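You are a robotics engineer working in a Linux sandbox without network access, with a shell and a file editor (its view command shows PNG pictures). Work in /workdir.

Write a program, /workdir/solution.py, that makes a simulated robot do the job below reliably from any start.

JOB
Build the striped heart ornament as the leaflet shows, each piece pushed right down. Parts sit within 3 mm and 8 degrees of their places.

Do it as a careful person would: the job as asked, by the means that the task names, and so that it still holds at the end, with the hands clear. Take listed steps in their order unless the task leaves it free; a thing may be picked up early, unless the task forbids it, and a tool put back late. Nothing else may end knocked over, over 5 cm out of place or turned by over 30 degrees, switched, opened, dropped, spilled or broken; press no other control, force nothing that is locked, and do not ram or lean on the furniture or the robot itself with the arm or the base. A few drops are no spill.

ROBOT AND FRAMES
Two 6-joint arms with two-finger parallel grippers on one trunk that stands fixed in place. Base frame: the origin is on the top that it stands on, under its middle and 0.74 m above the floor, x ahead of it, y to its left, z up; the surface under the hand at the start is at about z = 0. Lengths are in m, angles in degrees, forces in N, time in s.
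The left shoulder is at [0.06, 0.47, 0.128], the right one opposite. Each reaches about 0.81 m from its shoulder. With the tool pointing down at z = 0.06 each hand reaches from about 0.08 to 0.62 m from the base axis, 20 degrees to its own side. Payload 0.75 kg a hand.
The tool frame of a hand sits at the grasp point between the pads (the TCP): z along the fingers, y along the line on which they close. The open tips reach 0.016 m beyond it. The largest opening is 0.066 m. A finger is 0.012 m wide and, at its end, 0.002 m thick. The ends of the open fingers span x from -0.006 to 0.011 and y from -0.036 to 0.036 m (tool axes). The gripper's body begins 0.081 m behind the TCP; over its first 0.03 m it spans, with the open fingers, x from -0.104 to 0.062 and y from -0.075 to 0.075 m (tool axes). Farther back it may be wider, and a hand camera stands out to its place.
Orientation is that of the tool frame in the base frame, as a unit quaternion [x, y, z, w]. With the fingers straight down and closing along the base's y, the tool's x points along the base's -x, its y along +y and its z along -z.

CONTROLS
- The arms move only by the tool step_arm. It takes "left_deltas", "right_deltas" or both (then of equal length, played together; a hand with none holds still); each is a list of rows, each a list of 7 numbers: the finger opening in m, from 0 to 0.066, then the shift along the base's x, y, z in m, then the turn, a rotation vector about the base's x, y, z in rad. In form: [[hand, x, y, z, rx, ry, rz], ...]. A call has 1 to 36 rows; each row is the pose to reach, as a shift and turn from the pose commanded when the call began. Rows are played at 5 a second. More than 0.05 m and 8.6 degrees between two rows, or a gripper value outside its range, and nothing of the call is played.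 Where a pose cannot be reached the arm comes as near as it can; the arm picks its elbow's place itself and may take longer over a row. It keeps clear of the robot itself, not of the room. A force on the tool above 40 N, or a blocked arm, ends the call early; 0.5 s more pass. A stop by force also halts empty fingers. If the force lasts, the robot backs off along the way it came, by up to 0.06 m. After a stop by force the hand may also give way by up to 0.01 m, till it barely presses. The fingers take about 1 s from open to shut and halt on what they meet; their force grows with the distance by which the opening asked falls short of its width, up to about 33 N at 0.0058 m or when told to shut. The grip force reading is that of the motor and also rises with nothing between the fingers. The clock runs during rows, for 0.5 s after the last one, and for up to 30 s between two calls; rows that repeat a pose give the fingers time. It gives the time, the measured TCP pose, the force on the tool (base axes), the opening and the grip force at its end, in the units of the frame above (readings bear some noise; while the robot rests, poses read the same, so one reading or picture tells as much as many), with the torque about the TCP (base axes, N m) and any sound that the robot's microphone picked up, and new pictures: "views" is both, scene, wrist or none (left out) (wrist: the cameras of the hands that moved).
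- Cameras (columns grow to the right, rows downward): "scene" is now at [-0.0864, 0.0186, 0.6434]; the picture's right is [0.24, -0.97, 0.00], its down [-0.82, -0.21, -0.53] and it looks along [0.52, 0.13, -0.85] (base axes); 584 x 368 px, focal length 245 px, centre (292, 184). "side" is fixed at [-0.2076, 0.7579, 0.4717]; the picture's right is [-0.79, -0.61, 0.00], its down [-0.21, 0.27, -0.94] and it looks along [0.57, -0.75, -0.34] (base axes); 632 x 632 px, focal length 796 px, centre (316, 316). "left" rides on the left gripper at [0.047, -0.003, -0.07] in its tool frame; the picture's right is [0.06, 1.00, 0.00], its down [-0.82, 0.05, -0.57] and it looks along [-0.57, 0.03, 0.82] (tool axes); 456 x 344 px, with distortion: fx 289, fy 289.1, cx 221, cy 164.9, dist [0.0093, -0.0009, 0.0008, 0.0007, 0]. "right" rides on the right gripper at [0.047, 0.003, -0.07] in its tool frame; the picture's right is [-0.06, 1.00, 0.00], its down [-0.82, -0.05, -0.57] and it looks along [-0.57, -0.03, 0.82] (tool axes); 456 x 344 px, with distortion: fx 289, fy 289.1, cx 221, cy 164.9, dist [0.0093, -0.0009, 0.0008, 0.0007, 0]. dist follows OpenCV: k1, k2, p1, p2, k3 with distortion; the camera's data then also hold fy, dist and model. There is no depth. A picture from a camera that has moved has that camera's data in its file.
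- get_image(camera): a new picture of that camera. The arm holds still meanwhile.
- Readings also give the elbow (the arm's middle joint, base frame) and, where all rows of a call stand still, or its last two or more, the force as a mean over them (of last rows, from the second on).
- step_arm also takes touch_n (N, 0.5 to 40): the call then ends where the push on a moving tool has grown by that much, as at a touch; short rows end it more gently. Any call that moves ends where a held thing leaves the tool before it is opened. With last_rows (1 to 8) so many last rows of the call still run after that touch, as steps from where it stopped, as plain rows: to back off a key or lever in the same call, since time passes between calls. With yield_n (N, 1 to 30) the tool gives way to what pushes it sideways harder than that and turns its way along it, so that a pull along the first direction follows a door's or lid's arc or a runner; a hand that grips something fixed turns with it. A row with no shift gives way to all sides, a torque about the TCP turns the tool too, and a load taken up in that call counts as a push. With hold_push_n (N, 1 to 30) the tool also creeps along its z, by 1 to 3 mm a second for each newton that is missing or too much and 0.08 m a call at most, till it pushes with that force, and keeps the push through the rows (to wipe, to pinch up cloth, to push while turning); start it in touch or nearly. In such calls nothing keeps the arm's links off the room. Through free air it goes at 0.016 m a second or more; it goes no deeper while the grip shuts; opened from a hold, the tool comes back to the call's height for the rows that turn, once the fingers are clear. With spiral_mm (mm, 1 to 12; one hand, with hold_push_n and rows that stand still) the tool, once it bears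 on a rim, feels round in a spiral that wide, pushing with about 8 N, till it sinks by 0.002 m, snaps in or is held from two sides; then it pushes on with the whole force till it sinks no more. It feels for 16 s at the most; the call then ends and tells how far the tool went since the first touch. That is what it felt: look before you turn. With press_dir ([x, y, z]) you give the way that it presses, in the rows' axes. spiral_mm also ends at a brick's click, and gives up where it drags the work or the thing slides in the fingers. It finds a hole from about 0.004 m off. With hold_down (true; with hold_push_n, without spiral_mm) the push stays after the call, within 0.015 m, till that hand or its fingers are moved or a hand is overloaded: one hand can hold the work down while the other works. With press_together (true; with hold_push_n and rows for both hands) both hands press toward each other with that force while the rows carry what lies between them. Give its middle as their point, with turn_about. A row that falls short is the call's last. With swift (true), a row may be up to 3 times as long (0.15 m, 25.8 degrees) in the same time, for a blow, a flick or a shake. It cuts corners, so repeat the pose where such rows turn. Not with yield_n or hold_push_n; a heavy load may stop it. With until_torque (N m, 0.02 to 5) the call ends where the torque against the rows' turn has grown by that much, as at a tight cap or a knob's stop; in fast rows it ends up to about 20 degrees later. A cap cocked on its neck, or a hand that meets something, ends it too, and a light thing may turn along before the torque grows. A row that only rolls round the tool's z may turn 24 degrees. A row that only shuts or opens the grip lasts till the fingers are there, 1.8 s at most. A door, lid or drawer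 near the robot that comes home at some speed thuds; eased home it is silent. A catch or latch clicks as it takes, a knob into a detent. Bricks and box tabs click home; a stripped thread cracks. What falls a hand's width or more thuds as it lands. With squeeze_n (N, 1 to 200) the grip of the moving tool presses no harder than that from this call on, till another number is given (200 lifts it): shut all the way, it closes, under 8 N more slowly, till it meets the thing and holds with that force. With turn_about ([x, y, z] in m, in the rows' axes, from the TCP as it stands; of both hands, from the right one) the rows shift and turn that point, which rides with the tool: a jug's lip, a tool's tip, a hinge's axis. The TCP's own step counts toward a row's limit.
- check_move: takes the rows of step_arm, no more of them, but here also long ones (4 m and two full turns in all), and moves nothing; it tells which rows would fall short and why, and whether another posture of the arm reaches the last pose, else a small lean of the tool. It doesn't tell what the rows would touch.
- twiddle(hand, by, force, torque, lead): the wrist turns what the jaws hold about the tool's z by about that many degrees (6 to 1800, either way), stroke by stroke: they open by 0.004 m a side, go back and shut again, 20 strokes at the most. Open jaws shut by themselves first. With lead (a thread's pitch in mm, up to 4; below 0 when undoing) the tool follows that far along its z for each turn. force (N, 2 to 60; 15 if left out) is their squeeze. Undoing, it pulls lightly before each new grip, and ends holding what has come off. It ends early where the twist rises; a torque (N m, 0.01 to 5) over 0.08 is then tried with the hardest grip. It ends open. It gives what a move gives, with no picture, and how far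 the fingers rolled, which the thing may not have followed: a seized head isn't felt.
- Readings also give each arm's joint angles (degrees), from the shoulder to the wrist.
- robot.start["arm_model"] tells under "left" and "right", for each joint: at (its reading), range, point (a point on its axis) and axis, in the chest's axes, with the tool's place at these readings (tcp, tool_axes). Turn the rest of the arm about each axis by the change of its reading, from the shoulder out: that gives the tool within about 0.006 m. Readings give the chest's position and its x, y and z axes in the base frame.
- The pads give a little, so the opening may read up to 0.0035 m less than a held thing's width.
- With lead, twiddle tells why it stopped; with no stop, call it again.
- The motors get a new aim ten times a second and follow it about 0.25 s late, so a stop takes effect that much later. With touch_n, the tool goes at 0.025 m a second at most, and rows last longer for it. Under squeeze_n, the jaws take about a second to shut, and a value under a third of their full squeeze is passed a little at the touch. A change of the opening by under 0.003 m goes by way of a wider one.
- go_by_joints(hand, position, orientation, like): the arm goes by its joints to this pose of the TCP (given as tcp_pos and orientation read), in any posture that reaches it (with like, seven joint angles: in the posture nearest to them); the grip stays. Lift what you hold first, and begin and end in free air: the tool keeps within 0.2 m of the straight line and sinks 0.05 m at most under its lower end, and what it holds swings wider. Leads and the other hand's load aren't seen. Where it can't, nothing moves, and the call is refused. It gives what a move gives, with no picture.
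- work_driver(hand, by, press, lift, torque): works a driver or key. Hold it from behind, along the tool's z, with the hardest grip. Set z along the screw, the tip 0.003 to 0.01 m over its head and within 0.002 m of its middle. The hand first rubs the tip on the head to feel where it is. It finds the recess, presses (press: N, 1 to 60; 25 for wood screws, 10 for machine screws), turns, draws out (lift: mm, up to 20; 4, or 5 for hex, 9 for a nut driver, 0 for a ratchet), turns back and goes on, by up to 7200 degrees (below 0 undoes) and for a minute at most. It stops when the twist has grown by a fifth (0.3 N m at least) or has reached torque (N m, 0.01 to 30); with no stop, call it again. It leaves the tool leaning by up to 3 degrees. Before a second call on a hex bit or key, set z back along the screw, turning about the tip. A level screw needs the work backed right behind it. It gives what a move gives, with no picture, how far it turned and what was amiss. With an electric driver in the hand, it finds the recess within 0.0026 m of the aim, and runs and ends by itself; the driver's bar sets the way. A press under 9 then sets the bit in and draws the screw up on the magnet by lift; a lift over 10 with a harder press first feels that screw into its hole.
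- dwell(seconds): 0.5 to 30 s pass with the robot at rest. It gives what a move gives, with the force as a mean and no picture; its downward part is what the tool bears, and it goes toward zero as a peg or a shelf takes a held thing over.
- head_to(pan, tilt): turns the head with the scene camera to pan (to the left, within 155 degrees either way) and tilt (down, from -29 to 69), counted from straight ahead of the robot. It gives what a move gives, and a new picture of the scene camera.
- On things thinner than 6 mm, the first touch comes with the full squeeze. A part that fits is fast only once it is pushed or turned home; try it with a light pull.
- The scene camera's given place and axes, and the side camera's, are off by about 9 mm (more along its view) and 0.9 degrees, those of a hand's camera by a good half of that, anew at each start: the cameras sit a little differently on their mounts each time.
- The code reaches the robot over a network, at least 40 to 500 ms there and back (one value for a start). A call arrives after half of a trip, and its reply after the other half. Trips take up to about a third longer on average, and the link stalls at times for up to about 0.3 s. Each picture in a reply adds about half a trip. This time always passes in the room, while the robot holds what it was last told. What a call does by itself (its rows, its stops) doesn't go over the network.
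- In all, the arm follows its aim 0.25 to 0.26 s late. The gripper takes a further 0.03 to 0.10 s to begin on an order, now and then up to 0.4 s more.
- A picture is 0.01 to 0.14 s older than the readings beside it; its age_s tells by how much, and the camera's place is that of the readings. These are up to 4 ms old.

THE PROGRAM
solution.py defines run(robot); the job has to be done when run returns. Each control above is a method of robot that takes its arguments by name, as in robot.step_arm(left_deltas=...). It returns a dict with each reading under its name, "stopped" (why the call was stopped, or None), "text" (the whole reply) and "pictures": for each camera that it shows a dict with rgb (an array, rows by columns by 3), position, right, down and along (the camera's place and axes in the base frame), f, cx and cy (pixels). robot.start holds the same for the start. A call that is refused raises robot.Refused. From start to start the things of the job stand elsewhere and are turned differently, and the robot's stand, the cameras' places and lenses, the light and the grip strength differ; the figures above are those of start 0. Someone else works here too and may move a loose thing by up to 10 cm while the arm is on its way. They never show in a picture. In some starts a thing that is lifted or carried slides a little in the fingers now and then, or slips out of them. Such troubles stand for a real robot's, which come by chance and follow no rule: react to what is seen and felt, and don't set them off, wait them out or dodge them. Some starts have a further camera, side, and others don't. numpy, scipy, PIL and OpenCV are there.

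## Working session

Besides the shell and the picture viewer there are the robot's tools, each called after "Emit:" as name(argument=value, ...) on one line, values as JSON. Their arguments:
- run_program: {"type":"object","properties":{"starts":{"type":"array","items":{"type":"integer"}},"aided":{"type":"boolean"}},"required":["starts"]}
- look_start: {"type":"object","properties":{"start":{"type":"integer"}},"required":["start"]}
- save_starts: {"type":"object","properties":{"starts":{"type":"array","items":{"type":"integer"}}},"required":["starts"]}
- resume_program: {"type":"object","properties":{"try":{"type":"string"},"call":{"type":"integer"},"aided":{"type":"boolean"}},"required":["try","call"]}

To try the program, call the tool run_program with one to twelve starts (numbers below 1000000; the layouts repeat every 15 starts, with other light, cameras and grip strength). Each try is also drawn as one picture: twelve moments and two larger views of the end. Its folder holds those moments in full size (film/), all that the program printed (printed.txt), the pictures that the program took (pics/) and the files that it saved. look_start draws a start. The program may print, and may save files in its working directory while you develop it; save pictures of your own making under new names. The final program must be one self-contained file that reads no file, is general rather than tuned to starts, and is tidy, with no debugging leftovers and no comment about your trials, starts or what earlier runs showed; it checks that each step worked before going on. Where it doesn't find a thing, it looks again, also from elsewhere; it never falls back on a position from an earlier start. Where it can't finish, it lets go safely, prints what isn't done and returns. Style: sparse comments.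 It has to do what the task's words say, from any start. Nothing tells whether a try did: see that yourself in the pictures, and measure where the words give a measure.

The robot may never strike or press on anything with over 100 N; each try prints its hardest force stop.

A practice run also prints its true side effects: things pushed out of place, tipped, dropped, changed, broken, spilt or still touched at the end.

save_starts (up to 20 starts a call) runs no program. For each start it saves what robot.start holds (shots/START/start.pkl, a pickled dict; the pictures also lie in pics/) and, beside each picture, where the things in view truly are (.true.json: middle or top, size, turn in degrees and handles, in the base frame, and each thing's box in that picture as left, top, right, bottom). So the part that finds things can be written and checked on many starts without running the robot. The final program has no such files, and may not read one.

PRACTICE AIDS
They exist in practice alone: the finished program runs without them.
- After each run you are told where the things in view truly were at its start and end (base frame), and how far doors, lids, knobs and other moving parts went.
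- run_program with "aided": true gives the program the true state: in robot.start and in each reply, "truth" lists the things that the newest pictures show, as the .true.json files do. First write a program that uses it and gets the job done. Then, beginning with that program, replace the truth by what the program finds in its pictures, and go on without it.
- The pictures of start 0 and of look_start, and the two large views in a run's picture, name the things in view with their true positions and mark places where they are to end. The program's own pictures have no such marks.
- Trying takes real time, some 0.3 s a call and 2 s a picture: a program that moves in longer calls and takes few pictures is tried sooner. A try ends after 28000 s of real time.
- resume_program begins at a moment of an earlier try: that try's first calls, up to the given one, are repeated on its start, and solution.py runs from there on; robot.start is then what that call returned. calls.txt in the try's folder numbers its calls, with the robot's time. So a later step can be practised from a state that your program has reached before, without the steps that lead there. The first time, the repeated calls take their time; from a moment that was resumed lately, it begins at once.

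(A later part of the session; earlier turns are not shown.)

```bash
cd /workdir && cat src/a_geometry.py src/b_kinematics.py src/c_vision.py
```

```text
"""Builds the striped heart ornament.

Wire models of the parts are fitted to every picture. One filter estimates the parts' poses
together with the errors of the arms and cameras, and all moves are planned in that estimate.
Poses are 4 x 4 matrices in metres, angles are in degrees, and shapes are drawn in millimetres.
"""
import heapq
import itertools
from collections import namedtuple
from functools import cached_property

import cv2
import numpy as np
from scipy.spatial import ConvexHull

MM = 0.001
DEG = np.pi / 180
HANDS = ("left", "right")
OTHER = {"left": "right", "right": "left"}
SIDE = {"left": 1, "right": -1}
norm = np.linalg.norm


class Setback(Exception):
    """A step did not work and has to be tried anew."""


# ---------------------------------------------------------------- poses

def shift(x=0.0, y=0.0, z=0.0):
    T = np.eye(4)
    T[:3, 3] = x, y, z
    return T


def turn(axis, angle):
    i, j = {"x": (1, 2), "y": (2, 0), "z": (0, 1)}[axis]
    T = np.eye(4)
    T[i, i] = T[j, j] = np.cos(angle * DEG)
    T[j, i] = np.sin(angle * DEG)
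    T[i, j] = -T[j, i]
    return T


def nudge(twist):
    T = shift(*twist[:3])
    T[:3, :3] = cv2.Rodrigues(np.array(twist[3:], float))[0]
    return T


def twist_of(T):
    return np.r_[T[:3, 3], cv2.Rodrigues(T[:3, :3].copy())[0].ravel()]


def angle_between(A, B):
    return np.arccos(np.clip((np.sum(A[:3, :3] * B[:3, :3]) - 1) / 2, -1, 1)) / DEG


def distance(A, B):
    return norm(A[:3, 3] - B[:3, 3])


def heading(T):
    return np.arctan2(T[1, 0], T[0, 0]) / DEG


def inv(T):
    U = np.eye(4)
    U[:3, :3] = T[:3, :3].T
    U[:3, 3] = -T[:3, 3] @ T[:3, :3]
    return U


def apply(T, points):
    return points @ T[:3, :3].T + T[:3, 3]


def adjoint(T):
    A = np.zeros((6, 6))
    A[:3, :3] = A[3:, 3:] = T[:3, :3]
    A[:3, 3:] = np.cross(T[:3, 3], T[:3, :3].T).T
    return A


def between(A, B, share):
    return A @ nudge(share * twist_of(inv(A) @ B))


def unit(v):
    return v / np.maximum(norm(v, axis=-1, keepdims=True), 1e-12)


def spread(x, y, z, roll, pitch, yaw):
    return np.r_[np.array([x, y, z]) * MM, np.array([roll, pitch, yaw]) * DEG]


def sigmoid(x):
    return 0.5 + 0.5 * np.tanh(x / 2)


# ---------------------------------------------------------------- shapes

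def rectangle(a, b, z, x=0, y=0):
    return np.array([[x + a, y + b, z], [x - a, y + b, z], [x - a, y - b, z], [x + a, y - b, z]], float)


def oval(a, b, z, corners=32):
    t = np.arange(corners) * 2 * np.pi / corners
    return np.c_[a * np.cos(t), b * np.sin(t), np.full(corners, z)]


def box(xs, ys, zs):
    return np.array(list(itertools.product(xs, ys, zs)), float)


class Solid:
    """The convex hull of some corners."""

    def __init__(self, *corners):
        self.corners = np.concatenate(corners) * MM
        hull = ConvexHull(self.corners)
        low, high = self.corners.min(0), self.corners.max(0)
        bounds = np.r_[np.c_[np.eye(3), -high], np.c_[-np.eye(3), low]]
        self.planes = np.unique(np.r_[hull.equations, bounds].round(6), axis=0)
        self.triangles = self.corners[hull.simplices]
        self.centre = (low + high) / 2
        self.radius = norm(self.corners - self.centre, axis=1).max()

    @cached_property
    def skin(self):
        points, spacing = [], max(4 * MM, self.radius / 12)
        for a, b, c in self.triangles:
            n = int(3 * max(norm(a - b), norm(b - c), norm(c - a)) / spacing) + 1
            i, j = np.triu_indices(n + 1)
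            points.append(a + np.outer(i / n, b - a) + np.outer(1 - j / n, c - a))
        points = np.concatenate(points)
        keep = np.unique((points / spacing).round(), axis=0, return_index=True)[1]
        return np.r_[self.corners, points[keep]]

    def blocks(self, eye, points, margin):
        height = self.planes[:, :3] @ eye + self.planes[:, 3] - margin
        slope = (points - eye) @ self.planes[:, :3].T + 1e-12
        t = -height / slope
        return np.where(slope < 0, t, 0).max(1) < np.where(slope > 0, t, 1).min(1)


BODY, HOLE, TRIM = range(3)


class Shape:
    """Solids, and points along their edges with the normals and widths of the two faces there."""

    def __init__(self, rests=(np.eye(4),), twins=(np.eye(4), turn("z", 180)), step=2.5, rounding=0.3):
        self.rests, self.twins, self.step, self.rounding = rests, twins, step, rounding
        self.solids, self.edges = [], []

    def edge(self, a, b, faces, widths, outward, kind):
        count = max(1, round(norm(b - a) / (self.step if norm(b - a) > 15 else 1.5)))
        sharp = kind == HOLE or faces[0] @ faces[1] < 0.8
        rest = np.r_[unit(b - a), faces[0], faces[1], unit(outward), np.array(widths) * MM, sharp, kind]
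        inset = self.rounding * unit(outward) * (sharp and kind == BODY)
        self.edges += [np.r_[(a + (b - a) * (k + 0.5) / count - inset) * MM, rest] for k in range(count)]

    def loft(self, A, B, kind=BODY, caps=(True, True)):
        centre = (A.mean(0) + B.mean(0)) / 2
        up = unit(B.mean(0) - centre)
        N = unit(np.cross(np.roll(A, -1, 0) - A, B - A))
        N *= np.sign(((A - centre) * N).sum(1))[:, None]
        sides = norm(np.roll(A, -1, 0) - A, axis=1)
        for i in range(len(A)):
            for ring, cap, there in ((A, -up, caps[0]), (B, up, caps[1])):
                if there:
                    across = unit(N[i - 1] - up * (N[i - 1] @ up))
                    widths = norm(B[i] - A[i]), np.ptp(ring @ across)
                    self.edge(ring[i - 1], ring[i], (N[i - 1], cap), widths, N[i - 1] + cap, kind)
            self.edge(A[i], B[i], (N[i - 1], N[i]), sides[[i - 1, i]], N[i - 1] + N[i], kind)
        self.solids.append(Solid(A, B))
        return self

    def hole(self, rim):
        face = np.array([0, 0, np.sign(rim[0, 2])])
        for a, b in zip(np.roll(rim, 1, 0), rim):
            self.edge(a, b, (face, face), (12, 12), rim.mean(0) - (a + b) / 2, HOLE)
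        return self

    @cached_property
    def table(self):
        return np.array(self.edges)

    @cached_property
    def stretch(self):
        """Numbers the stretches of edge whose points share their errors."""
        key = np.c_[self.table[:, :3] / (16 * self.step * MM), 1.4 * self.table[:, 12:15], self.table[:, 18]]
        return np.unique(key.round() + 0, axis=0, return_inverse=True)[1].ravel()

    @cached_property
    def corners(self):
        return np.concatenate([solid.corners for solid in self.solids])

    @cached_property
    def radius(self):
        return norm(self.corners, axis=1).max()

    def foot(self, T):
        return apply(T, self.corners)[:, 2].min()

    def at(self, T):
        return [(solid, T) for solid in self.solids]


def slat_shape(bottom, top, tenons=False):
    shape = Shape(rests=[turn("x", a) for a in (0, 90, 180)])
    shape.loft(rectangle(bottom / 2, 11, -11.5), rectangle(top / 2, 11, 11.5)).hole(rectangle(6.5, 6.5, -11.5))
    if not tenons:
        return shape.hole(rectangle(6.5, 6.5, 11.5))
    for x in (-42, 42):
        shape.loft(rectangle(12, 4, 11.5, x), rectangle(12, 4, 21.5, x), TRIM)
        shape.loft(rectangle(12, 4, 21.5, x), rectangle(10, 2, 23.5, x), TRIM, (False, True))
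    return shape


def lobe_shape():
    t = np.linspace(0, np.pi, 25)
    arc = np.c_[41.5 * np.cos(t), np.full(25, -11), 40 * np.sin(t) - 20]
    return Shape(rests=[turn("x", a) for a in (0, 90, 180)]).loft(arc, arc + [0, 22, 0])


def upright_twins(step):
    return [turn("z", a) @ turn("x", b) for b in (0, 180) for a in range(0, 360, step)]


def dowel_shape():
    shape = Shape(rests=[np.eye(4), turn("y", 90)], twins=upright_twins(90), rounding=0)
    shape.loft(rectangle(6, 6, -78.5), rectangle(6, 6, 78.5))
    for end in (-1, 1):
        shape.loft(rectangle(6, 6, 78.5 * end), rectangle(4, 4, 80.5 * end), caps=(False, True))
    return shape


def spool_shape():
    shape = Shape(rests=[np.eye(4), turn("y", 90)], twins=upright_twins(30))
    for radius, low, high in ((16, -17, -8), (12, -8, 8), (16, 8, 17)):
        shape.loft(oval(radius, radius, low), oval(radius, radius, high))
    return shape.hole(oval(8.9, 8.9, 17)).hole(oval(8.9, 8.9, -17))


def leaflet_shape():
    shape = Shape(twins=[np.eye(4)], step=10)
    sheet = np.array([[0, -210, 0], [0, 210, 0], [191, 210, 264], [191, -210, 264]], float)
    shape.loft(sheet, sheet + [1.6, 0, -1.2])
    shape.solids.append(Solid(sheet + [2, 0, 0], box([193], (-210, 210), [0])))
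    return shape


def finger_shape(side):
    """A finger whose pad lies at y = 0, with the edges that its own camera sees."""
    mirror = np.array([1.0, side, 1])
    shape = Shape(rounding=0)
    shape.solids.append(Solid(*[mirror * ring for ring in (
        box((-3, 9), (0, 2.5), [16]), box((-15, 18), (2, 16), [-16]),
        box((-27, 30), (4, 27), [-50]), box((-22, 24), (4, 29), [-72]))]))
    for a, b, outward in (((-1.1, 0.1, 16), (8.8, 0.1, 16), (0, -1, 0)),
                          ((-1.1, 0.1, 16), (-12, 2.9, -16), (-1, -1, 0)),
                          ((8.8, 2, 16), (15.4, 15.4, -16), (1, 0, 0))):
        faces = np.array([[0, 0, 1], [0, 0, -1]])
        shape.edge(mirror * a, mirror * b, faces, (10, 10), mirror * outward, BODY)
    return shape


BOARD_TOP = 9 * MM
BOARD = Shape(step=10).loft(rectangle(360, 150, 0), rectangle(360, 150, 9), TRIM)
HOLDER = Shape(twins=upright_twins(90)).loft(rectangle(20, 20, -10), rectangle(20, 20, 10))
BASE = Shape().loft(oval(80, 55, -16, 64), oval(80, 55, 16, 64)).hole(rectangle(6.2, 6.2, 16))
LEAFLET = leaflet_shape()
FINGERS = {side: finger_shape(side) for side in (1, -1)}
# ---------------------------------------------------------------- arm geometry

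SHOULDER = {hand: shift(0.06, 0.47 * SIDE[hand], 0.128) for hand in HANDS}
UPPER_ARM = (0.05955, 0.3)
FOREARM = 0.3
WRIST = 0.19974
JOINT_AXES = "zyyxyx"
LINKS = [np.eye(4), np.eye(4), shift(UPPER_ARM[0], 0, UPPER_ARM[1]) @ turn("y", -90),
         shift(0.2), shift(FOREARM - 0.2), shift(0.105)]
FLANGE = shift(WRIST - 0.105) @ turn("y", 90)
LINK_MASS = np.array([0, 0.79, 0.32, 0.41, 0.115, 0.6])
LINK_CENTRE = np.array([[0, 0, 0], [20, 0, 226], [105, 0, 0], [51, 0, 0], [47, 0, 10], [8, 0, 25]]) * MM
JOINT_LOW = np.array([-130, -60, 38, -150, 14, -170])
JOINT_HIGH = np.array([130, 67, 165, 150, 122, 170])

PAD = shift(3.5 * MM, 0, 9 * MM)
PALM = [Solid(box((-27, 31), (-77, 77), (-72, -100))),
        Solid(box((-40, 30), (-32, 32), (-80, -225))),
        Solid(box([-105], (-23, 23), [-95]), box([-115], (-23, 23), [-117]), box([-75], (-23, 23), [-137]),
              box([-38], (-23, 23), (-112, -132))),
        Solid(box((42, 62), (-10, 10), (-70, -92)), box([25], (-6, 6), (-80, -92)))]


def joint_frames(hand, q):
    T, frames = SHOULDER[hand], []
    for link, axis, angle in zip(LINKS, JOINT_AXES, q):
        T = T @ link @ turn(axis, angle)
        frames.append(T)
    return np.array(frames)


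def tool_at(hand, q):
    return joint_frames(hand, q)[-1] @ FLANGE


def joints_for(hand, T):
    """The elbow-up posture for a tool pose; a pose out of reach gives a straight elbow."""
    wrist = T[:3, 3] - WRIST * T[:3, 2] - SHOULDER[hand][:3, 3]
    a, b, span = np.hypot(*UPPER_ARM), FOREARM, norm(wrist)
    lean = np.arctan2(np.hypot(*wrist[:2]), wrist[2])
    upper = lean - np.arccos(np.clip((a * a + span * span - b * b) / (2 * a * span), -1, 1))
    lower = (lean + np.arccos(np.clip((b * b + span * span - a * a) / (2 * b * span), -1, 1))) / DEG
    waist = np.arctan2(wrist[1], wrist[0]) / DEG
    shoulder = (upper - np.arctan2(*UPPER_ARM)) / DEG
    R = turn("y", 90 - lower) @ turn("z", -waist) @ T @ turn("y", -90)
    hand_angles = np.arctan2([R[1, 0], np.hypot(R[1, 0], R[2, 0]), R[0, 1]], [-R[2, 0], R[0, 0], R[0, 2]])
    return np.r_[waist, shoulder, lower - shoulder, hand_angles / DEG]


def joint_margin(q):
    bracket_to_forearm = 100 + 0.4 * (180 - abs(q[5])) - q[4]
    return min(np.minimum(q - JOINT_LOW, JOINT_HIGH - q).min(), bracket_to_forearm)


def joint_screws(hand, q):
    """Each joint's twist in the base frame, and the torque of gravity about it."""
    frames = joint_frames(hand, q)
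    points = frames[:, :3, 3]
    axes = np.array([T[:3, "xyz".index(axis)] for T, axis in zip(frames, JOINT_AXES)])
    centres = np.array([apply(T, c) for T, c in zip(frames, LINK_CENTRE)])
    moments = np.array([LINK_MASS[i:] @ (centres[i:] - points[i]) for i in range(6)])
    return points, axes, (np.cross(moments, [0, 0, -9.81]) * axes).sum(1)


def hand_solids(T, opening):
    fingers = [(shape.solids[0], T @ shift(y=side * opening / 2)) for side, shape in FINGERS.items()]
    return fingers + [(solid, T) for solid in PALM]


LIMBS = {1: Solid(box((-30, 30), (-45, 45), [0]), box((-30, 85), (-45, 45), [325])),
         2: Solid(box((-25, 320), (-42, 42), (-30, 30)))}


def limb_solids(hand, q):
    frames = joint_frames(hand, q)
    return [(solid, frames[joint]) for joint, solid in LIMBS.items()]


class Reading:
    """An arm's pose and opening as its motors tell them, and the slack in its joints just then."""

    def __init__(self, hand, tool, opening, before=None):
        self.hand, self.tool, self.opening = hand, tool, opening
        self.q = joints_for(hand, tool)
        self.slack = before.slack * np.exp(-norm(self.q - before.q) / 25) if before else np.zeros(6)

    @cached_property
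    def screws(self):
        return joint_screws(self.hand, self.q)


def read_tool(reply, hand):
    quaternion = unit(np.array(reply[hand + "_orientation"]))
    rotation = 2 * np.arctan2(norm(quaternion[:3]), quaternion[3]) * unit(quaternion[:3])
    return nudge(np.r_[reply[hand + "_tcp_pos"], rotation])


def read_camera(picture):
    u, _, v = np.linalg.svd(np.c_[picture["right"], picture["down"], picture["along"]])
    T = shift(*picture["position"])
    T[:3, :3] = u @ v
    return T
# ---------------------------------------------------------------- pictures

# log(red / green) and log(blue / green) against the bench's wood, in the light and in the shade
PAINTS = {"purple": ((0.11, 0.8), (0.16, 0.6)), "blue": ((-0.38, 0.61), (-0.29, 0.5)),
          "pink": ((0.12, 0.36), (0.22, 0.28)), "red": ((0.87, 0.44), (0.65, 0.38)),
          "teal": ((-0.9, 0.33), (-0.65, 0.28)), "grey": ((-0.2, 0.3), (-0.13, 0.21)),
          "wood": ((-0.06, 0.08), (0.07, -0.09))}

Outline = namedtuple("Outline", "points pixels normals rim kind stretch")


def sample(image, pixels, method=cv2.INTER_LINEAR):
    pixels = pixels.astype(np.float32)
    return cv2.remap(image, pixels[..., 0], pixels[..., 1], method, borderMode=cv2.BORDER_REPLICATE)


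class View:
    """A picture, with the readings of both arms at that moment."""

    def __init__(self, camera, picture, readings):
        self.camera, self.picture, self.readings = camera, picture, readings
        self.rgb = np.asarray(picture["rgb"], np.float32)
        self.size = np.array(self.rgb.shape[1::-1])
        self.read = read_camera(picture)
        self.focal = np.array([picture["f"], picture.get("fy", picture["f"])])
        self.middle = np.array([picture["cx"], picture["cy"]])
        self.lens = picture.get("dist", np.zeros(5))
        self.covered = np.zeros(self.rgb.shape[:2], np.uint8)
        self.maps = {}

    def project(self, points):
        x, y = (points[:, :2] / np.maximum(points[:, 2:], 2 * MM)).T
        k1, k2, p1, p2, k3 = self.lens
        r = x * x + y * y
        radial = r * (k1 + r * (k2 + r * k3))
        bend = np.stack([x * radial + 2 * p1 * x * y + p2 * (r + 2 * x * x),
                         y * radial + 2 * p2 * x * y + p1 * (r + 2 * y * y)], 1)
        return (np.stack([x, y], 1) + bend * (r < 2.5)[:, None]) * self.focal + self.middle

    def shows(self, pixels, border=3):
        inside = ((pixels > border) & (pixels < self.size - 1 - border)).all(-1)
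        x, y = np.moveaxis(np.clip(pixels, 0, self.size - 1).astype(int), -1, 0)
        return inside & (self.covered[y, x] == 0)

    def cover(self, solids, margin):
        mask = np.zeros_like(self.covered)
        for solid, T in solids:
            corners = apply(T, solid.corners)
            corners = corners[corners[:, 2] > 2 * MM]
            if len(corners) > 2:
                cv2.fillConvexPoly(mask, cv2.convexHull(self.project(corners).round().astype(np.int32)), 1)
        mask[[0, -1]] = mask[:, [0, -1]] = 1
        self.covered = cv2.dilate(mask, np.ones((2 * margin + 1,) * 2, np.uint8))

    @cached_property
    def channels(self):
        mix = np.array([[0.33, 0.33, 0.33], [1, -1, 0], [0.5, 0.5, -1]], np.float32)
        return cv2.GaussianBlur(self.rgb, (0, 0), 0.7) @ mix.T

    @cached_property
    def tones(self):
        r, g, b = np.moveaxis(np.log(cv2.GaussianBlur(self.rgb, (0, 0), 0.7) + 8), 2, 0)
        tones = np.dstack([r - g, b - g, (r + g + b) / 3])
        wood = tones[(r - b > 0.25) & (g - b > 0.15) & (r - g < 0.45)]
        return tones - (np.median(wood, 0) if len(wood) > 0.02 * r.size else np.float32([0.2, -0.32, 4.76]))

    @cached_property
    def light(self):
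        return self.tones[..., 2].copy()

    @cached_property
    def paint_distances(self):
        distances = {}
        for name, (lit, shaded) in PAINTS.items():
            u, v = self.tones[..., 0] - lit[0], self.tones[..., 1] - lit[1]
            du, dv = shaded[0] - lit[0], shaded[1] - lit[1]
            t = np.clip((u * du + v * dv) / (du * du + dv * dv), 0, 1)
            distances[name] = np.hypot(u - t * du, v - t * dv)
        return distances

    def likeness(self, colour):
        """How much each pixel looks like the colour, from 0 to 1."""
        if colour not in self.maps:
            if colour in PAINTS:
                others = np.min([d for name, d in self.paint_distances.items() if name != colour], 0)
                value = sigmoid((np.minimum(others, 0.35) - self.paint_distances[colour]) / 0.03)
            elif colour == "black":
                value = sigmoid((-0.5 - self.light) / 0.1)
            elif colour == "stone":
                value = self.likeness("grey") * sigmoid((self.light + 0.8) / 0.1)
            else:
                value = self.likeness("stone") * (0.4 + 0.6 * sigmoid((self.light - 0.15) / 0.06))
            self.maps[colour] = value.astype(np.float32)
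        return self.maps[colour]

    @cached_property
    def ridges(self):
        """Edge strength from 0 to 1 for eight directions of the edge's normal."""
        gx, gy = (cv2.Sobel(self.channels, -1, *d) / 8 for d in ((1, 0), (0, 1)))
        across = [norm(gx * np.cos(a) + gy * np.sin(a), axis=2) for a in np.arange(8) * np.pi / 8]
        strength = np.array([np.maximum(across[k] - across[k - 4], 0) for k in range(8)], np.float32)
        return strength / (strength + 5)

    def outline(self, shape, T, screens=(), clip=True):
        """The visible edge points of a shape; its pose and the screens' are in the camera's frame."""
        table, eye = shape.table, inv(T)[:3, 3]
        sight = eye - table[:, :3]
        sight *= self.focal[0] / (sight * sight).sum(1, keepdims=True)
        a, b = ((sight * table[:, 6 + 3 * k:9 + 3 * k]).sum(1) * table[:, 15 + k] for k in (0, 1))
        rim = a * b < 0
        index = np.flatnonzero(rim | (table[:, 17] > 0) & (np.minimum(a, b) > 3))
        points = apply(T, table[index, :3])
        keep = points[:, 2] > 0.02
        if clip:
            keep &= self.shows(self.project(points))
        index, points = index[keep], points[keep]
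        rays, keep = unit(points), np.ones(len(index), bool)
        own = [(solid, T, -0.2 * MM, 0) for solid in shape.solids if len(shape.solids) > 1]
        for solid, U, margin, short in own + [(solid, U, 0.7 * MM, 6 * MM) for solid, U in screens]:
            centre = apply(U, solid.centre)
            near = keep & (centre @ centre - (rays @ centre) ** 2 < (solid.radius + MM) ** 2)
            if near.any():
                V = inv(U)
                keep[near] = ~solid.blocks(V[:3, 3], apply(V, points[near] - short * rays[near]), margin)
        index, points = index[keep], points[keep]
        pixels = self.project(points)
        along, out = (self.project(points + 1e-4 * table[index, k:k + 3] @ T[:3, :3].T) - pixels for k in (3, 12))
        normals = unit(along[:, ::-1] * [1, -1])
        normals *= np.where((normals * out).sum(1) < 0, -1, 1)[:, None]
        return Outline(points, pixels, normals, rim[index], table[index, 18], shape.stretch[index])

    def across(self, image, line, steps, method=cv2.INTER_LINEAR):
        pixels = line.pixels[:, None] + steps[:, None] * line.normals[:, None]
        aside = line.normals[:, None, ::-1] * [1, -1]
        return sum(sample(image, pixels + k * aside, method) for k in (-1, 0, 1)) / 3

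    def colour_steps(self, line, colour, reach):
        """How far along each normal the colour ends, and whether it does."""
        depth = 5
        steps = np.arange(-int(reach) - depth, int(reach) + depth + 1.0)
        total = self.across(self.likeness(colour), line, steps).cumsum(1)
        drop = (2 * total[:, depth:-depth] - total[:, :-2 * depth] - total[:, 2 * depth:]) / depth
        steps = steps[depth:-depth] + 0.5
        drop *= np.exp(-0.5 * (steps / reach) ** 2)
        moves = steps[drop.argmax(1)]
        seen = self.shows(line.pixels + moves[:, None] * line.normals)
        return moves, (drop.max(1) > 0.25) & line.rim & (line.kind == BODY) & seen

    def edge_steps(self, line, colour, reach):
        """How far along each normal the nearest fitting edge lies, and whether there is one."""
        steps = np.arange(-int(2 * reach) - 4, int(2 * reach) + 5) / 2
        profile = self.across(self.channels, line, steps, cv2.INTER_CUBIC)
        change = profile[:, 4:-2] - profile[:, 2:-4]
        slope = norm(change, axis=2)
        before, here, after = slope[:, :-2], slope[:, 1:-1], slope[:, 2:]
        fitting = np.ones(here.shape)
        if colour:
            like = self.across(self.likeness(colour), line, steps)
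            inside, outside = like[:, :-8], like[:, 8:]
            fitting = 0.25 + np.where(line.rim[:, None], np.maximum(inside - outside, 0), inside * outside)
        if colour == "white":
            fitting[~line.rim] = 1
        fitting[line.kind == TRIM] = 1
        fitting[line.kind == HOLE] = change[line.kind == HOLE, 1:-1, 0] < 0
        steps = steps[4:-4]
        peaks = (here > before) & (here >= after) & (here > 2.5)
        merit = peaks * here * fitting * np.exp(-0.5 * (steps / reach) ** 2)
        best = np.arange(len(merit)), merit.argmax(1)
        bend = np.minimum(before[best] - 2 * here[best] + after[best], -1e-6)
        found = merit[best] > 0
        bloom = 0.12 * line.rim * bool(colour)
        return (steps[best[1]] + 0.25 * (before[best] - after[best]) / bend + bloom) * found, found

    def confirms(self, line, colour):
        """The share of an outline that lies on fitting edges: in all, and in its worst direction."""
        moves, found = self.edge_steps(line, colour, 2)
        found &= np.abs(moves) < 1 + 0.15 * MM * self.focal[0] / line.points[:, 2]
        if colour in PAINTS:
            like = self.across(self.likeness(colour), line, np.array([-4.0, -2, 2, 4]))
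            painted = (like[:, :3].max(1) > 0.3) & ~(line.rim & (like[:, 2:].min(1) > 0.6))
            found &= painted | (line.kind != BODY)
        whole, part = (normals.T @ normals for normals in (line.normals, line.normals[found]))
        ratio = np.linalg.solve(whole + 4 * np.eye(2), part + 4 * found.mean() * np.eye(2))
        return found.mean(), np.linalg.eigvals(ratio).real.min()

    def agreement(self, line, colour, shifts):
        """For each of some shifts of an outline: the shares of it that agree and that are in view."""
        def at(pixels):
            x, y = (np.clip(pixels[..., k] + 0.5, 0, self.size[k] - 1).astype(int) for k in (0, 1))
            return y * self.size[0] + x

        def contrast(image, which):
            step = 1.5 * line.normals[which]
            return image.take(at(pixels[:, which] - step)) - image.take(at(pixels[:, which] + step))

        moved = line.points + shifts[:, None]
        pixels = line.pixels + self.focal * (moved[..., :2] / moved[..., 2:] - line.points[:, :2] / line.points[:, 2:])
        places = at(pixels)
        direction = np.round(np.arctan2(line.normals[:, 1], line.normals[:, 0]) * 8 / np.pi).astype(int) % 8
        merit = self.ridges.take(direction * self.covered.size + places)
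        rim, hole = line.rim & (line.kind == BODY), line.kind == HOLE
        if colour:
            merit[:, rim] = 0.4 * merit[:, rim] + 0.6 * contrast(self.likeness(colour), rim)
        merit[:, hole] = 0.4 * merit[:, hole] + 0.6 * np.clip(1.5 * contrast(self.light, hole), -1, 1)
        weights = np.where(rim | hole, 1, 0.4)
        seen = (self.covered.take(places) == 0) * weights / max(weights.sum(), 1)
        return np.array([(seen * merit).sum(1), seen.sum(1)])
```

```bash
cd /workdir && cat src/d_world.py src/e_room.py src/f_arms.py
```

```text
# ---------------------------------------------------------------- estimate

ARM_SPREAD = np.r_[np.array([0.7, 0.7, 0.7, 2.5, 2.5, 2.5]) * DEG,      # joint zeros
                   np.array([0.01, 0.15, 0.2, 0.6, 0.6, 0.6]) * DEG,    # sag for each N m
                   np.array([0.01, 0.1, 0.1, 0.2, 0.2, 0.5]) * DEG,     # play
                   spread(8, 8, 5, 0.7, 0.7, 0.7)]                      # foot
SLACK_SPREAD = np.array([0.03, 0.03, 0.03, 0.08, 0.08, 0.15]) * DEG
MOUNT_SPREAD = spread(3, 3, 6, 0.4, 0.4, 0.5)
LOOSE = spread(5, 5, 5, 4, 7, 5)
FLAT = spread(6, 6, 0.1, 0.05, 0.05, 5)
BENCH = np.array([[0.0, -0.52], [0.66, 0.52]])

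Sighting = namedtuple("Sighting", "count share worst")
Fit = namedtuple("Fit", "states cov sightings")


def quality(sighting):
    return (sighting.share + sighting.worst) / 2


class Thing:
    """Something with a shape and a pose: in the base frame, or in the frame of the hand that has it."""

    def __init__(self, name, shape, colour=None, tracked=True):
        self.name, self.shape, self.colour, self.tracked = name, shape, colour, tracked
        self.pose = self.hand = None


class World:
    """An iterated Kalman filter over the things' poses and the errors of the arms and cameras."""

    def __init__(self, things, start):
        self.things, self.surveyed = things, False
        self.readings = {hand: Reading(hand, read_tool(start, hand), start[hand + "_width"]) for hand in HANDS}
        self.read_mounts = {}
        self.spreads = {"slack": SLACK_SPREAD, ("mount", "scene"): 2 * MOUNT_SPREAD}
        for hand in HANDS:
            self.spreads.update({("arm", hand): ARM_SPREAD, ("mount", hand): MOUNT_SPREAD})
        self.spreads.update({thing: LOOSE for thing in things})
        ends = np.cumsum([len(s) for s in self.spreads.values()])
        self.slots = {key: slice(end - len(s), end) for (key, s), end in zip(self.spreads.items(), ends)}
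        self.mean = np.zeros(ends[-1])
        self.cov = self.first_cov()

    def first_cov(self):
        return np.diag(np.concatenate(list(self.spreads.values())) ** 2)

    def take(self, reply):
        """Takes in the readings of a reply and returns its views."""
        pictures = {name: p for name, p in reply.get("pictures", {}).items() if ("mount", name) in self.slots}
        for hand in HANDS:
            before = self.readings[hand]
            tool = read_tool(reply, hand) if hand + "_tcp_pos" in reply else before.tool
            if hand in pictures:
                # a camera's place is read more finely than the tool's
                camera = read_camera(pictures[hand])
                tool = camera @ inv(self.read_mounts.setdefault(hand, inv(tool) @ camera))
            self.readings[hand] = Reading(hand, tool, reply.get(hand + "_width", before.opening), before)
        return [View(name, picture, dict(self.readings)) for name, picture in pictures.items()]

    def mount(self, hand):
        return self.read_mounts[hand] @ nudge(self.mean[self.slots["mount", hand]])

    def loosen(self, key, deviations, about=np.eye(4)):
        A = adjoint(about) * deviations
        self.cov[self.slots[key], self.slots[key]] += A @ A.T

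    def put(self, thing, pose, deviations, hand=None, about=np.eye(4)):
        thing.pose, thing.hand = pose, hand
        self.spreads[thing] = deviations
        self.cov[self.slots[thing], :] = self.cov[:, self.slots[thing]] = 0
        self.loosen(thing, deviations, about)

    def put_on(self, thing, support, relative, deviations, about=np.eye(4)):
        """Places a thing relative to another, so that it shares that one's error."""
        self.put(thing, support.pose @ relative, deviations, about=about)
        F = np.eye(len(self.mean))
        F[self.slots[thing], self.slots[support]] = adjoint(inv(relative))
        self.cov = F @ self.cov @ F.T

    def true_tool(self, reading, x, slack=0):
        """Where the tool is for the state x, and the twists by which the state moves it."""
        points, axes, torque = reading.screws
        arm, shoulder = self.slots["arm", reading.hand], SHOULDER[reading.hand]
        gains = np.array([np.ones(6), torque, np.tanh(torque / 0.02)])
        errors = (gains * x[arm][:18].reshape(3, 6)).sum(0) + reading.slack + slack * x[self.slots["slack"]]
        T = shoulder @ nudge(x[arm][18:]) @ inv(shoulder)
        for point, axis, error in zip(points, axes, errors):
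            T = T @ nudge(np.r_[point, axis * error]) @ shift(*-point)
        screws, J = np.c_[np.cross(points, axes), axes].T, np.zeros((6, len(x)))
        J[:, self.slots["slack"]] = slack * screws
        J[:, arm] = np.hstack([screws * gain for gain in gains] + [adjoint(shoulder)])
        return T @ reading.tool, J

    def tool(self, hand):
        return self.true_tool(self.readings[hand], self.mean)[0]

    def as_read(self, hand, T):
        """What the motors read when the tool truly has the pose T."""
        read = T
        for _ in range(3):
            read = read @ inv(self.true_tool(Reading(hand, read, 0, self.readings[hand]), self.mean)[0]) @ T
        return read

    def pose(self, thing):
        return self.tool(thing.hand) @ thing.pose if thing.hand else thing.pose

    def known(self):
        return [thing for thing in self.things if thing.pose is not None]

    def tracked(self):
        return [thing for thing in self.known() if thing.tracked]

    def layout(self, view, x):
        """Poses and their derivatives for the hands, the camera and the things."""
        frames = {hand: self.true_tool(view.readings[hand], x, hand == view.camera) for hand in HANDS}
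        frames[None] = np.eye(4), np.zeros((6, len(x)))

        def riding(hand, pose, key):
            T, J = frames[hand][0] @ pose @ nudge(x[self.slots[key]]), frames[hand][1].copy()
            J[:, self.slots[key]] = adjoint(T)
            return T, J

        hand = view.camera if view.camera in HANDS else None
        frames["camera"] = riding(hand, self.read_mounts[hand] if hand else view.read, ("mount", view.camera))
        frames.update({thing: riding(thing.hand, thing.pose, thing) for thing in self.known()})
        return frames

    def camera(self, view):
        return self.layout(view, self.mean)["camera"][0]

    def mask_arms(self, view):
        frames = self.layout(view, self.mean)
        solids = []
        for hand, reading in view.readings.items():
            parts = hand_solids(frames[hand][0], reading.opening)
            solids += parts[:2] if hand == view.camera else parts + limb_solids(hand, reading.q)
        view.cover([(solid, inv(frames["camera"][0]) @ T) for solid, T in solids], 2)

    def outline(self, view, thing, frames):
        eye = inv(frames["camera"][0])
        screens = [part for other in self.known() if other is not thing and other.shape is not BOARD
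                   for part in other.shape.at(eye @ frames[other][0])]
        return view.outline(thing.shape, eye @ frames[thing][0], screens)

    def measure(self, view, line, colour, A, reach):
        """Seeks an outline's edges as far off as its doubt asks for, but within reach."""
        p = line.points
        pull = np.c_[line.normals, -(line.normals * p[:, :2]).sum(1) / p[:, 2]] * view.focal[0] / p[:, 2:]
        rows = np.c_[pull, np.cross(p, pull)]
        span = min(reach, 2.5 + 3 * np.sqrt(((rows @ (A @ self.cov @ A.T)) * rows).sum(1).max()))
        moves, found = (view.colour_steps if colour and span > 6 else view.edge_steps)(line, colour, span)
        shared = np.bincount(line.stretch, found)[line.stretch]
        bias = 0.06 + (0.08 * MM * view.focal[0] / p[:, 2]) ** 2
        return rows, moves, found / (0.15 + shared * bias) / max(1, span / 3) ** 2, span

    def solve(self, views, subjects, reach=60.0, trust=1.0, guess=None):
        """Fits the state, with a slack for each view; subjects gives (outline, colour, derivative)."""
        size, count = len(self.mean), len(views)
        places = {view: np.r_[size + 6 * k:size + 6 * k + 6, 6:size] for k, view in enumerate(views)}
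        torques = np.array([view.readings.get(view.camera, view.readings["left"]).screws[2] for view in views])
        slack = (SLACK_SPREAD * (1 + 1.5 * (np.abs(torques) < 0.03))).ravel()
        mean = np.r_[self.mean, np.zeros(6 * count)]
        prior = np.diag(np.r_[np.zeros(size), slack ** -2])
        prior[:size, :size] = np.linalg.inv(self.cov)
        x, finishing = mean if guess is None else np.r_[guess, np.zeros(6 * count)], 2
        while finishing:
            terms = []
            for view, place in places.items():
                frames = self.layout(view, x[place])
                camera, camera_J = frames["camera"]
                for line, colour, J in subjects(view, frames):
                    if len(line.points) >= 4:
                        A = adjoint(inv(camera)) @ (J - camera_J)
                        used = A.any(0)
                        terms.append((place[used], A[:, used], *self.measure(view, line, colour, A, reach)))
            step = np.zeros(len(x))
            for sharpness in (1, 3, 4):
                information, gradient = prior.copy(), prior @ (mean - x)
                for used, A, rows, moves, weights, span in terms:
                    weights = trust * weights / (1 + ((moves - rows @ (A @ step[used])) * sharpness / span) ** 2)
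                    information[np.ix_(used, used)] += A.T @ (rows.T @ (rows * weights[:, None])) @ A
                    gradient[used] += A.T @ (rows.T @ (weights * moves))
                step = np.linalg.solve(information, gradient)
            x = x + step
            reach = max(2, 0.7 * max([term[-1] for term in terms], default=0))
            finishing -= reach == 2
        cov = np.linalg.inv(information)[:size, :size]
        return {view: x[place] for view, place in places.items()}, (cov + cov.T) / 2

    def fit(self, views, things, **options):
        """The best state for some views, and how much of each thing's outline bears it out."""
        def subjects(view, frames):
            return [(self.outline(view, thing, frames), thing.colour, frames[thing][1]) for thing in things]

        states, cov = self.solve(views, subjects, **options)
        return Fit(states, cov, self.sightings(states, things))

    def sightings(self, states, things):
        sums = {thing: np.zeros(3) for thing in things}
        for view, x in states.items():
            frames = self.layout(view, x)
            for thing in things:
                line = self.outline(view, thing, frames)
                if len(line.points) >= 4:
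                    sums[thing] += len(line.points) * np.r_[1, view.confirms(line, thing.colour)]
        return {thing: Sighting(total[0], *total[1:] / max(1, total[0])) for thing, total in sums.items()}

    def accept(self, states, cov, _=None):
        for view, x in states.items():
            if view.camera in HANDS:
                view.readings[view.camera].slack += x[self.slots["slack"]]
        for thing in self.known():
            thing.pose = thing.pose @ nudge(x[self.slots[thing]])
        self.mean, self.cov = x.copy(), cov
        for key in self.things + ["slack"]:
            self.mean[self.slots[key]] = 0

    def see_fingers(self, view):
        def fingers(view, frames):
            tool, J = frames[view.camera]
            T, half = inv(frames["camera"][0]) @ tool, view.readings[view.camera].opening / 2
            return [(view.outline(shape, T @ shift(y=side * half)), "black", J) for side, shape in FINGERS.items()]

        view.cover([], 0)
        self.accept(*self.solve([view], fingers))

    def see(self, views, things=None, **options):
        """Updates the estimate from the things that some views bear out."""
        for view in views:
            self.mask_arms(view)
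        first = fit = self.fit(views, things or self.tracked(), **options)
        agreeing = [thing for thing, sighting in fit.sightings.items() if sighting.share > 0.55 or not sighting.count]
        if len(agreeing) < len(fit.sightings):
            fit = self.fit(views, agreeing, **options)
        self.accept(*fit)
        return first.sightings | fit.sightings

    def choose(self, views, thing, poses, deviations, about=np.eye(4)):
        """Fits a thing from each of some poses and keeps the best fit; earlier ones are preferred."""
        trials = []
        for k, pose in enumerate(poses):
            self.put(thing, pose, deviations, thing.hand, about)
            fit = self.fit(views, [thing])
            trials.append((quality(fit.sightings[thing]) - 0.01 * k, pose, fit))
        _, thing.pose, fit = max(trials, key=lambda trial: trial[0])
        thing.pose = thing.pose @ nudge(fit.states[views[0]][self.slots[thing]])
        return self.see(views, [thing], reach=3)[thing]

    def recalibrate(self, finger_views, views):
        """Fits everything afresh to all views at once."""
        guess, self.mean, self.cov = self.mean, np.zeros(len(self.mean)), self.first_cov()
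        for view in finger_views + views:
            for reading in view.readings.values():
                reading.slack[:] = 0
        for view in finger_views:
            self.see_fingers(view)
        fit = self.fit(views, self.tracked(), guess=guess, reach=12)
        good = [thing for thing, sighting in fit.sightings.items() if sighting.share > 0.7]
        self.accept(*(self.fit(views, good, guess=guess, reach=12) if 2 < len(good) < len(fit.sightings) else fit))
        return fit.sightings

    def slides(self, views, thing):
        """The likeliest poses of a held thing that may have slid or swung between the pads."""
        tools = {view: inv(self.camera(view)) @ self.tool(thing.hand) for view in views}
        shifts = box(np.arange(-24, 25), [0], np.arange(-24, 25)) * 0.7 * MM
        found = []
        for swing in np.arange(-24, 25, 3):
            pose = PAD @ turn("y", swing) @ inv(PAD) @ thing.pose
            agreeing, seen = sum(view.agreement(view.outline(thing.shape, T @ pose), thing.colour, shifts @ T[:3, :3].T)
                                 for view, T in tools.items())
            scores = agreeing / (seen + 0.1)
            found.append((scores.max(), shift(*shifts[scores.argmax()]) @ pose))
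        return [pose for _, pose in sorted(found, key=lambda pair: -pair[0])[:3]]

    def search(self, views, thing, stances, area=BENCH, step=2 * MM):
        """Slides a thing over the bench in each stance; gives the best (score, pose), well apart."""
        for view in views:
            self.mask_arms(view)
        eyes = {view: inv(self.camera(view)) for view in views}
        lift = np.array([0, 0, np.mean([T[2, 3] for T in stances])])
        cells = box(np.arange(-10, 11), np.arange(-10, 11), [0]) * step
        painted = {view: cv2.dilate(cv2.blur(view.likeness(thing.colour), (3, 3)), np.ones((11, 11)))
                   if thing.colour else np.ones_like(view.light) for view in views}

        def scores(lines, shifts, points):
            agreeing, seen = sum(view.agreement(Outline(*[column[::1 + len(column) // points] for column in line]),
                                                thing.colour, shifts @ eyes[view][:3, :3].T) for view, line in lines)
            return agreeing / (seen + 0.3 * len(views) ** 0.5)

        found = []
        for tile in box(*[np.arange(low + 10 * step, high + 10 * step, 21 * step) for low, high in area.T], [0]):
            likely = {}
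            for view, eye in eyes.items():
                pixels = view.project(apply(eye, tile + cells + lift))
                likely[view] = view.shows(pixels) & (sample(painted[view], pixels[None])[0] > 0.5)
            shifts = cells[np.any(list(likely.values()), 0)]
            for stance in stances if len(shifts) else ():
                lines = [(view, view.outline(thing.shape, eye @ shift(*tile) @ stance, clip=False))
                         for view, eye in eyes.items() if likely[view].any()]
                short = shifts[np.argsort(-scores(lines, shifts, 30))[:12]]
                final = scores(lines, short, 200)
                found.append((final.max(), shift(*tile + short[final.argmax()]) @ stance))
        best = []
        for score, pose in sorted(found, key=lambda pair: -pair[0]):
            if len(best) < 5 and all(distance(pose, other) > 0.03 for _, other in best):
                best.append((score, pose))
        return best


def stances(shape, rests, floors, step, around=None):
    """The different ways in which a shape can lie over the origin."""
    poses = []
    for rest in rests:
        period = next(a for a in (30, 90, 180, 360)
                      if any(angle_between(turn("z", a) @ rest, rest @ twin) < 1 for twin in shape.twins))
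        angles = np.arange(0, period, step) if period > 30 else [0]
        if around is not None:
            angles = around + step * np.arange(-3, 4)
        poses += [shift(z=floor - shape.foot(rest)) @ turn("z", a) @ rest for a in angles for floor in floors]
    return poses
# ---------------------------------------------------------------- free room and routes

WIDE = 0.066
AMPLE = 0.025
PARKED = {hand: shift(0.27, 0.5 * SIDE[hand], 0.27) @ turn("z", 30 * SIDE[hand]) @ turn("y", 180) for hand in HANDS}
TRUNK = [Solid(oval(58, 58, 0, 12), oval(58, 58, 90, 12)),
         Solid(oval(28, 28, 80, 8), oval(28, 28, 650, 8) - [100, 0, 0]),
         *[Solid(*[oval(r, r, z, 12) + [60, y, 0] for r, z in ((105, 0), (75, 160))]) for y in (-470, 470)]]
FLOOR = Solid(box((-500, 1000), (-1000, 1000), (-100, 9)))
UNSEEN = Solid(box([0], (-250, 250), (-100, 175)), box((270, 1000), (-460, 460), (-100, 175)))
OUTSKIRTS = [Solid(box(xs, side * np.array(ys), (-100, top))) for side in (1, -1)
             for xs, ys, top in (((-500, 1000), (360, 1000), 55), ((540, 1000), (480, 1000), 260),
                                 ((-500, 1000), (645, 1000), 1000))]


class Obstacles:
    def __init__(self, solids):
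        self.planes = [solid.planes @ inv(T) for solid, T in solids]
        self.stack = np.concatenate(self.planes)
        self.starts = np.cumsum([0] + [len(planes) for planes in self.planes[:-1]])

    def gap(self, solids, least=AMPLE):
        for solid, T in solids:
            stack = self.stack @ T
            apart = np.maximum.reduceat((solid.corners @ stack[:, :3].T).min(0) + stack[:, 3], self.starts)
            for k in np.flatnonzero(apart < least):
                planes = self.planes[k] @ T
                least = min(least, (solid.skin @ planes[:, :3].T + planes[:, 3]).max(1).min())
        return least


class Room:
    """The room in which one hand may move."""

    def __init__(self, world, hand, without=(), other_parked=False):
        self.hand, self.zeros = hand, world.mean[world.slots["arm", hand]][:6] / DEG
        other = OTHER[hand]
        tool = PARKED[other] if other_parked else world.tool(other)
        solids = [(solid, np.eye(4)) for solid in TRUNK]
        solids += hand_solids(tool, world.readings[other].opening) + limb_solids(other, joints_for(other, tool))
        for thing in world.known():
            if thing.hand != hand and thing not in without and thing.shape is not BOARD:
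                solids += thing.shape.at(world.pose(thing))
        self.things = Obstacles(solids)
        self.ground = Obstacles([(solid, np.eye(4)) for solid in OUTSKIRTS + [FLOOR if world.surveyed else UNSEEN]])

    def reaches(self, T, margin=0):
        q = joints_for(self.hand, T)
        return min(joint_margin(q), joint_margin(q - self.zeros)) > margin

    def gap(self, T, opening, load=(), low=False):
        """The hand's clearance, up to AMPLE; if low, its fingers and load may come down to the bench."""
        return self.posture_gap(joints_for(self.hand, T), opening, load, low) if self.reaches(T) else -1.0

    def posture_gap(self, q, opening, load=(), low=False):
        T = tool_at(self.hand, q)
        upper_arm, forearm = limb_solids(self.hand, q)
        parts = [(solid, T @ U) for solid, U in load] + hand_solids(T, opening) + [forearm]
        return self.things.gap(parts, self.ground.gap(parts[len(load) + 2 if low else 0:] + [upper_arm]))

    def route(self, start, goal, opening, load=()):
        """The postures of the shortest clear way found between two tool poses, or None."""
        ends = [joints_for(self.hand, T) for T in (start, goal)]
        tight = [(self.posture_gap(q, opening, load) - 2 * MM, T) for q, T in zip(ends, (start, goal))]

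        def clear(q):
            T = tool_at(self.hand, q)
            need = min([AMPLE] + [gap + max(0.1, -10 * gap) * distance(T, end) for gap, end in tight])
            return self.posture_gap(q, opening, load) >= need

        def length(a, b):
            return norm((a - b) * [1, 1, 1, 0.4, 0.5, 0.25])

        chance = np.random.default_rng(0)
        stops = [start, goal, PARKED[self.hand]] + [tool_at(self.hand, q) for q in np.linspace(*ends, 5)[1:-1]]
        vias = [shift(z=z) @ T for T in stops for z in (0.04, 0.09, 0.15, 0.22)]
        vias += [shift(*chance.uniform([-0.15, -0.2, 0], [0.15, 0.2, 0.25])) @ T for T in stops * 10]
        nodes = ends + list(filter(clear, [joints_for(self.hand, T) for T in vias if self.reaches(T)]))
        queue, reached = [(0, 0, (0, 0))], set()
        while queue:
            _, way, path = heapq.heappop(queue)
            a, b = nodes[path[-2]], nodes[path[-1]]
            if path[-1] in reached or not all(map(clear, np.linspace(a, b, int(length(a, b) / 2) + 2)[1:-1])):
                continue
            if path[-1] == 1:
                return [nodes[k] for k in path[1:]]
            reached.add(path[-1])
            for k, q in enumerate(nodes):
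                further = way + length(b, q) + 5
                heapq.heappush(queue, (further + length(q, ends[1]), further, path + (k,)))
        return None


def viewpoints(mount, point, reach):
    """Tool poses that show a point just beyond the fingertips."""
    sight = unit(np.array([0, -0.2, 1]))
    back = inv(shift(*apply(mount, reach * sight)))
    return [shift(*point) @ turn("z", azimuth) @ turn("y", 180 + tilt) @ back
            for azimuth in range(0, 360, 15) for tilt in (-15, 0, 20, 40, 55, 65)]
# ---------------------------------------------------------------- moving

class Arms:
    """Moves the tools to true poses. Each move starts from the reading, which makes up for the last one's lag."""

    def __init__(self, robot, world):
        self.robot, self.world = robot, world
        self.opening = {hand: WIDE for hand in HANDS}

    def held(self, hand):
        return next((thing for thing in self.world.known() if thing.hand == hand), None)

    def send(self, hand, poses, views="wrist"):
        origin = self.world.readings[hand].tool
        while poses:
            count = len(poses) if len(poses) <= 36 else 30
            batch, poses = poses[:count], poses[count:]
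            rows = [[self.opening[hand], *(T - origin)[:3, 3].tolist(), *twist_of(T @ inv(origin))[3:].tolist()]
                    for T in batch]
            try:
                reply = self.robot.step_arm(**{hand + "_deltas": rows}, views="none" if poses else views)
            except self.robot.Refused as refusal:
                raise Setback(f"a move was refused: {refusal}")
            pictures, origin, thing = self.world.take(reply), batch[-1], self.held(hand)
            if thing and self.world.readings[hand].opening < 5 * MM:
                thing.pose = thing.hand = None
                raise Setback(f"the {thing.name} slipped out of the fingers")
            if reply["stopped"]:
                raise Setback(reply["stopped"])
        return pictures

    def follow(self, hand, poses, views):
        return self.send(hand, [self.world.as_read(hand, T) for T in poses + poses[-1:]], views)

    def straight(self, hand, *goals, step=0.01, views="wrist"):
        poses = [self.world.tool(hand)]
        for goal in goals:
            start = poses[-1]
            count = int(max(distance(start, goal) / step, angle_between(start, goal) / 3)) + 1
            poses += [between(start, goal, k / count) for k in range(1, count + 1)]
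        return self.follow(hand, poses[1:], views)

    def rise(self, hand, height, views="wrist"):
        count = int(abs(height) / (0.008 if height > 0 else 0.003)) + 1
        heights = np.r_[np.arange(1, count + 1), count] * height / count
        return self.send(hand, [shift(z=z) @ self.world.readings[hand].tool for z in heights], views)

    def steer(self, hand, point, offset):
        """Shifts a point that rides with the tool; sideways by tipping the wrist, which has little friction."""
        tool, read = self.world.tool(hand), self.world.readings[hand].tool
        lever = point - apply(tool, np.array([0, 0, -WRIST]))
        tip = np.clip(np.array([-offset[1], offset[0], 0]) / lever[2], -1.2 * DEG, 1.2 * DEG)
        wrist = apply(read, np.array([0, 0, -WRIST]))
        goal = shift(z=offset[2] - np.cross(tip, lever)[2]) @ nudge(np.r_[wrist, tip]) @ shift(*-wrist) @ read
        return self.send(hand, [between(read, goal, share) for share in (0.4, 0.8, 1, 1)])

    def travel(self, hand, goal, views="wrist"):
        thing = self.held(hand)
        load = thing.shape.at(thing.pose) if thing else ()
        opening = max(self.opening[hand], self.world.readings[hand].opening)
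        route = Room(self.world, hand).route(self.world.tool(hand), goal, opening, load)
        if route is None:
            raise Setback(f"the {hand} arm finds no clear way")
        poses = []
        for a, b in zip(route, route[1:]):
            fine = [tool_at(hand, q) for q in np.linspace(a, b, 11)]
            rows = 10 * max(max(distance(A, B) / 0.03, angle_between(A, B) / 7) for A, B in zip(fine, fine[1:]))
            speeds = np.r_[0.3, 0.7, np.ones(max(0, int(rows) - 1)), 0.7, 0.3]
            poses += [tool_at(hand, a + (b - a) * share) for share in speeds.cumsum() / speeds.sum()]
        return self.follow(hand, poses, views)

    def park(self, hand):
        if distance(self.world.tool(hand), PARKED[hand]) > 0.05:
            self.travel(hand, PARKED[hand], "none")

    def grip(self, hand, opening, views="none"):
        self.opening[hand] = float(min(opening, WIDE))
        return self.send(hand, [self.world.readings[hand].tool] * 3, views)

    def picture(self, camera):
        return self.world.take(self.robot.get_image(camera=camera))
```

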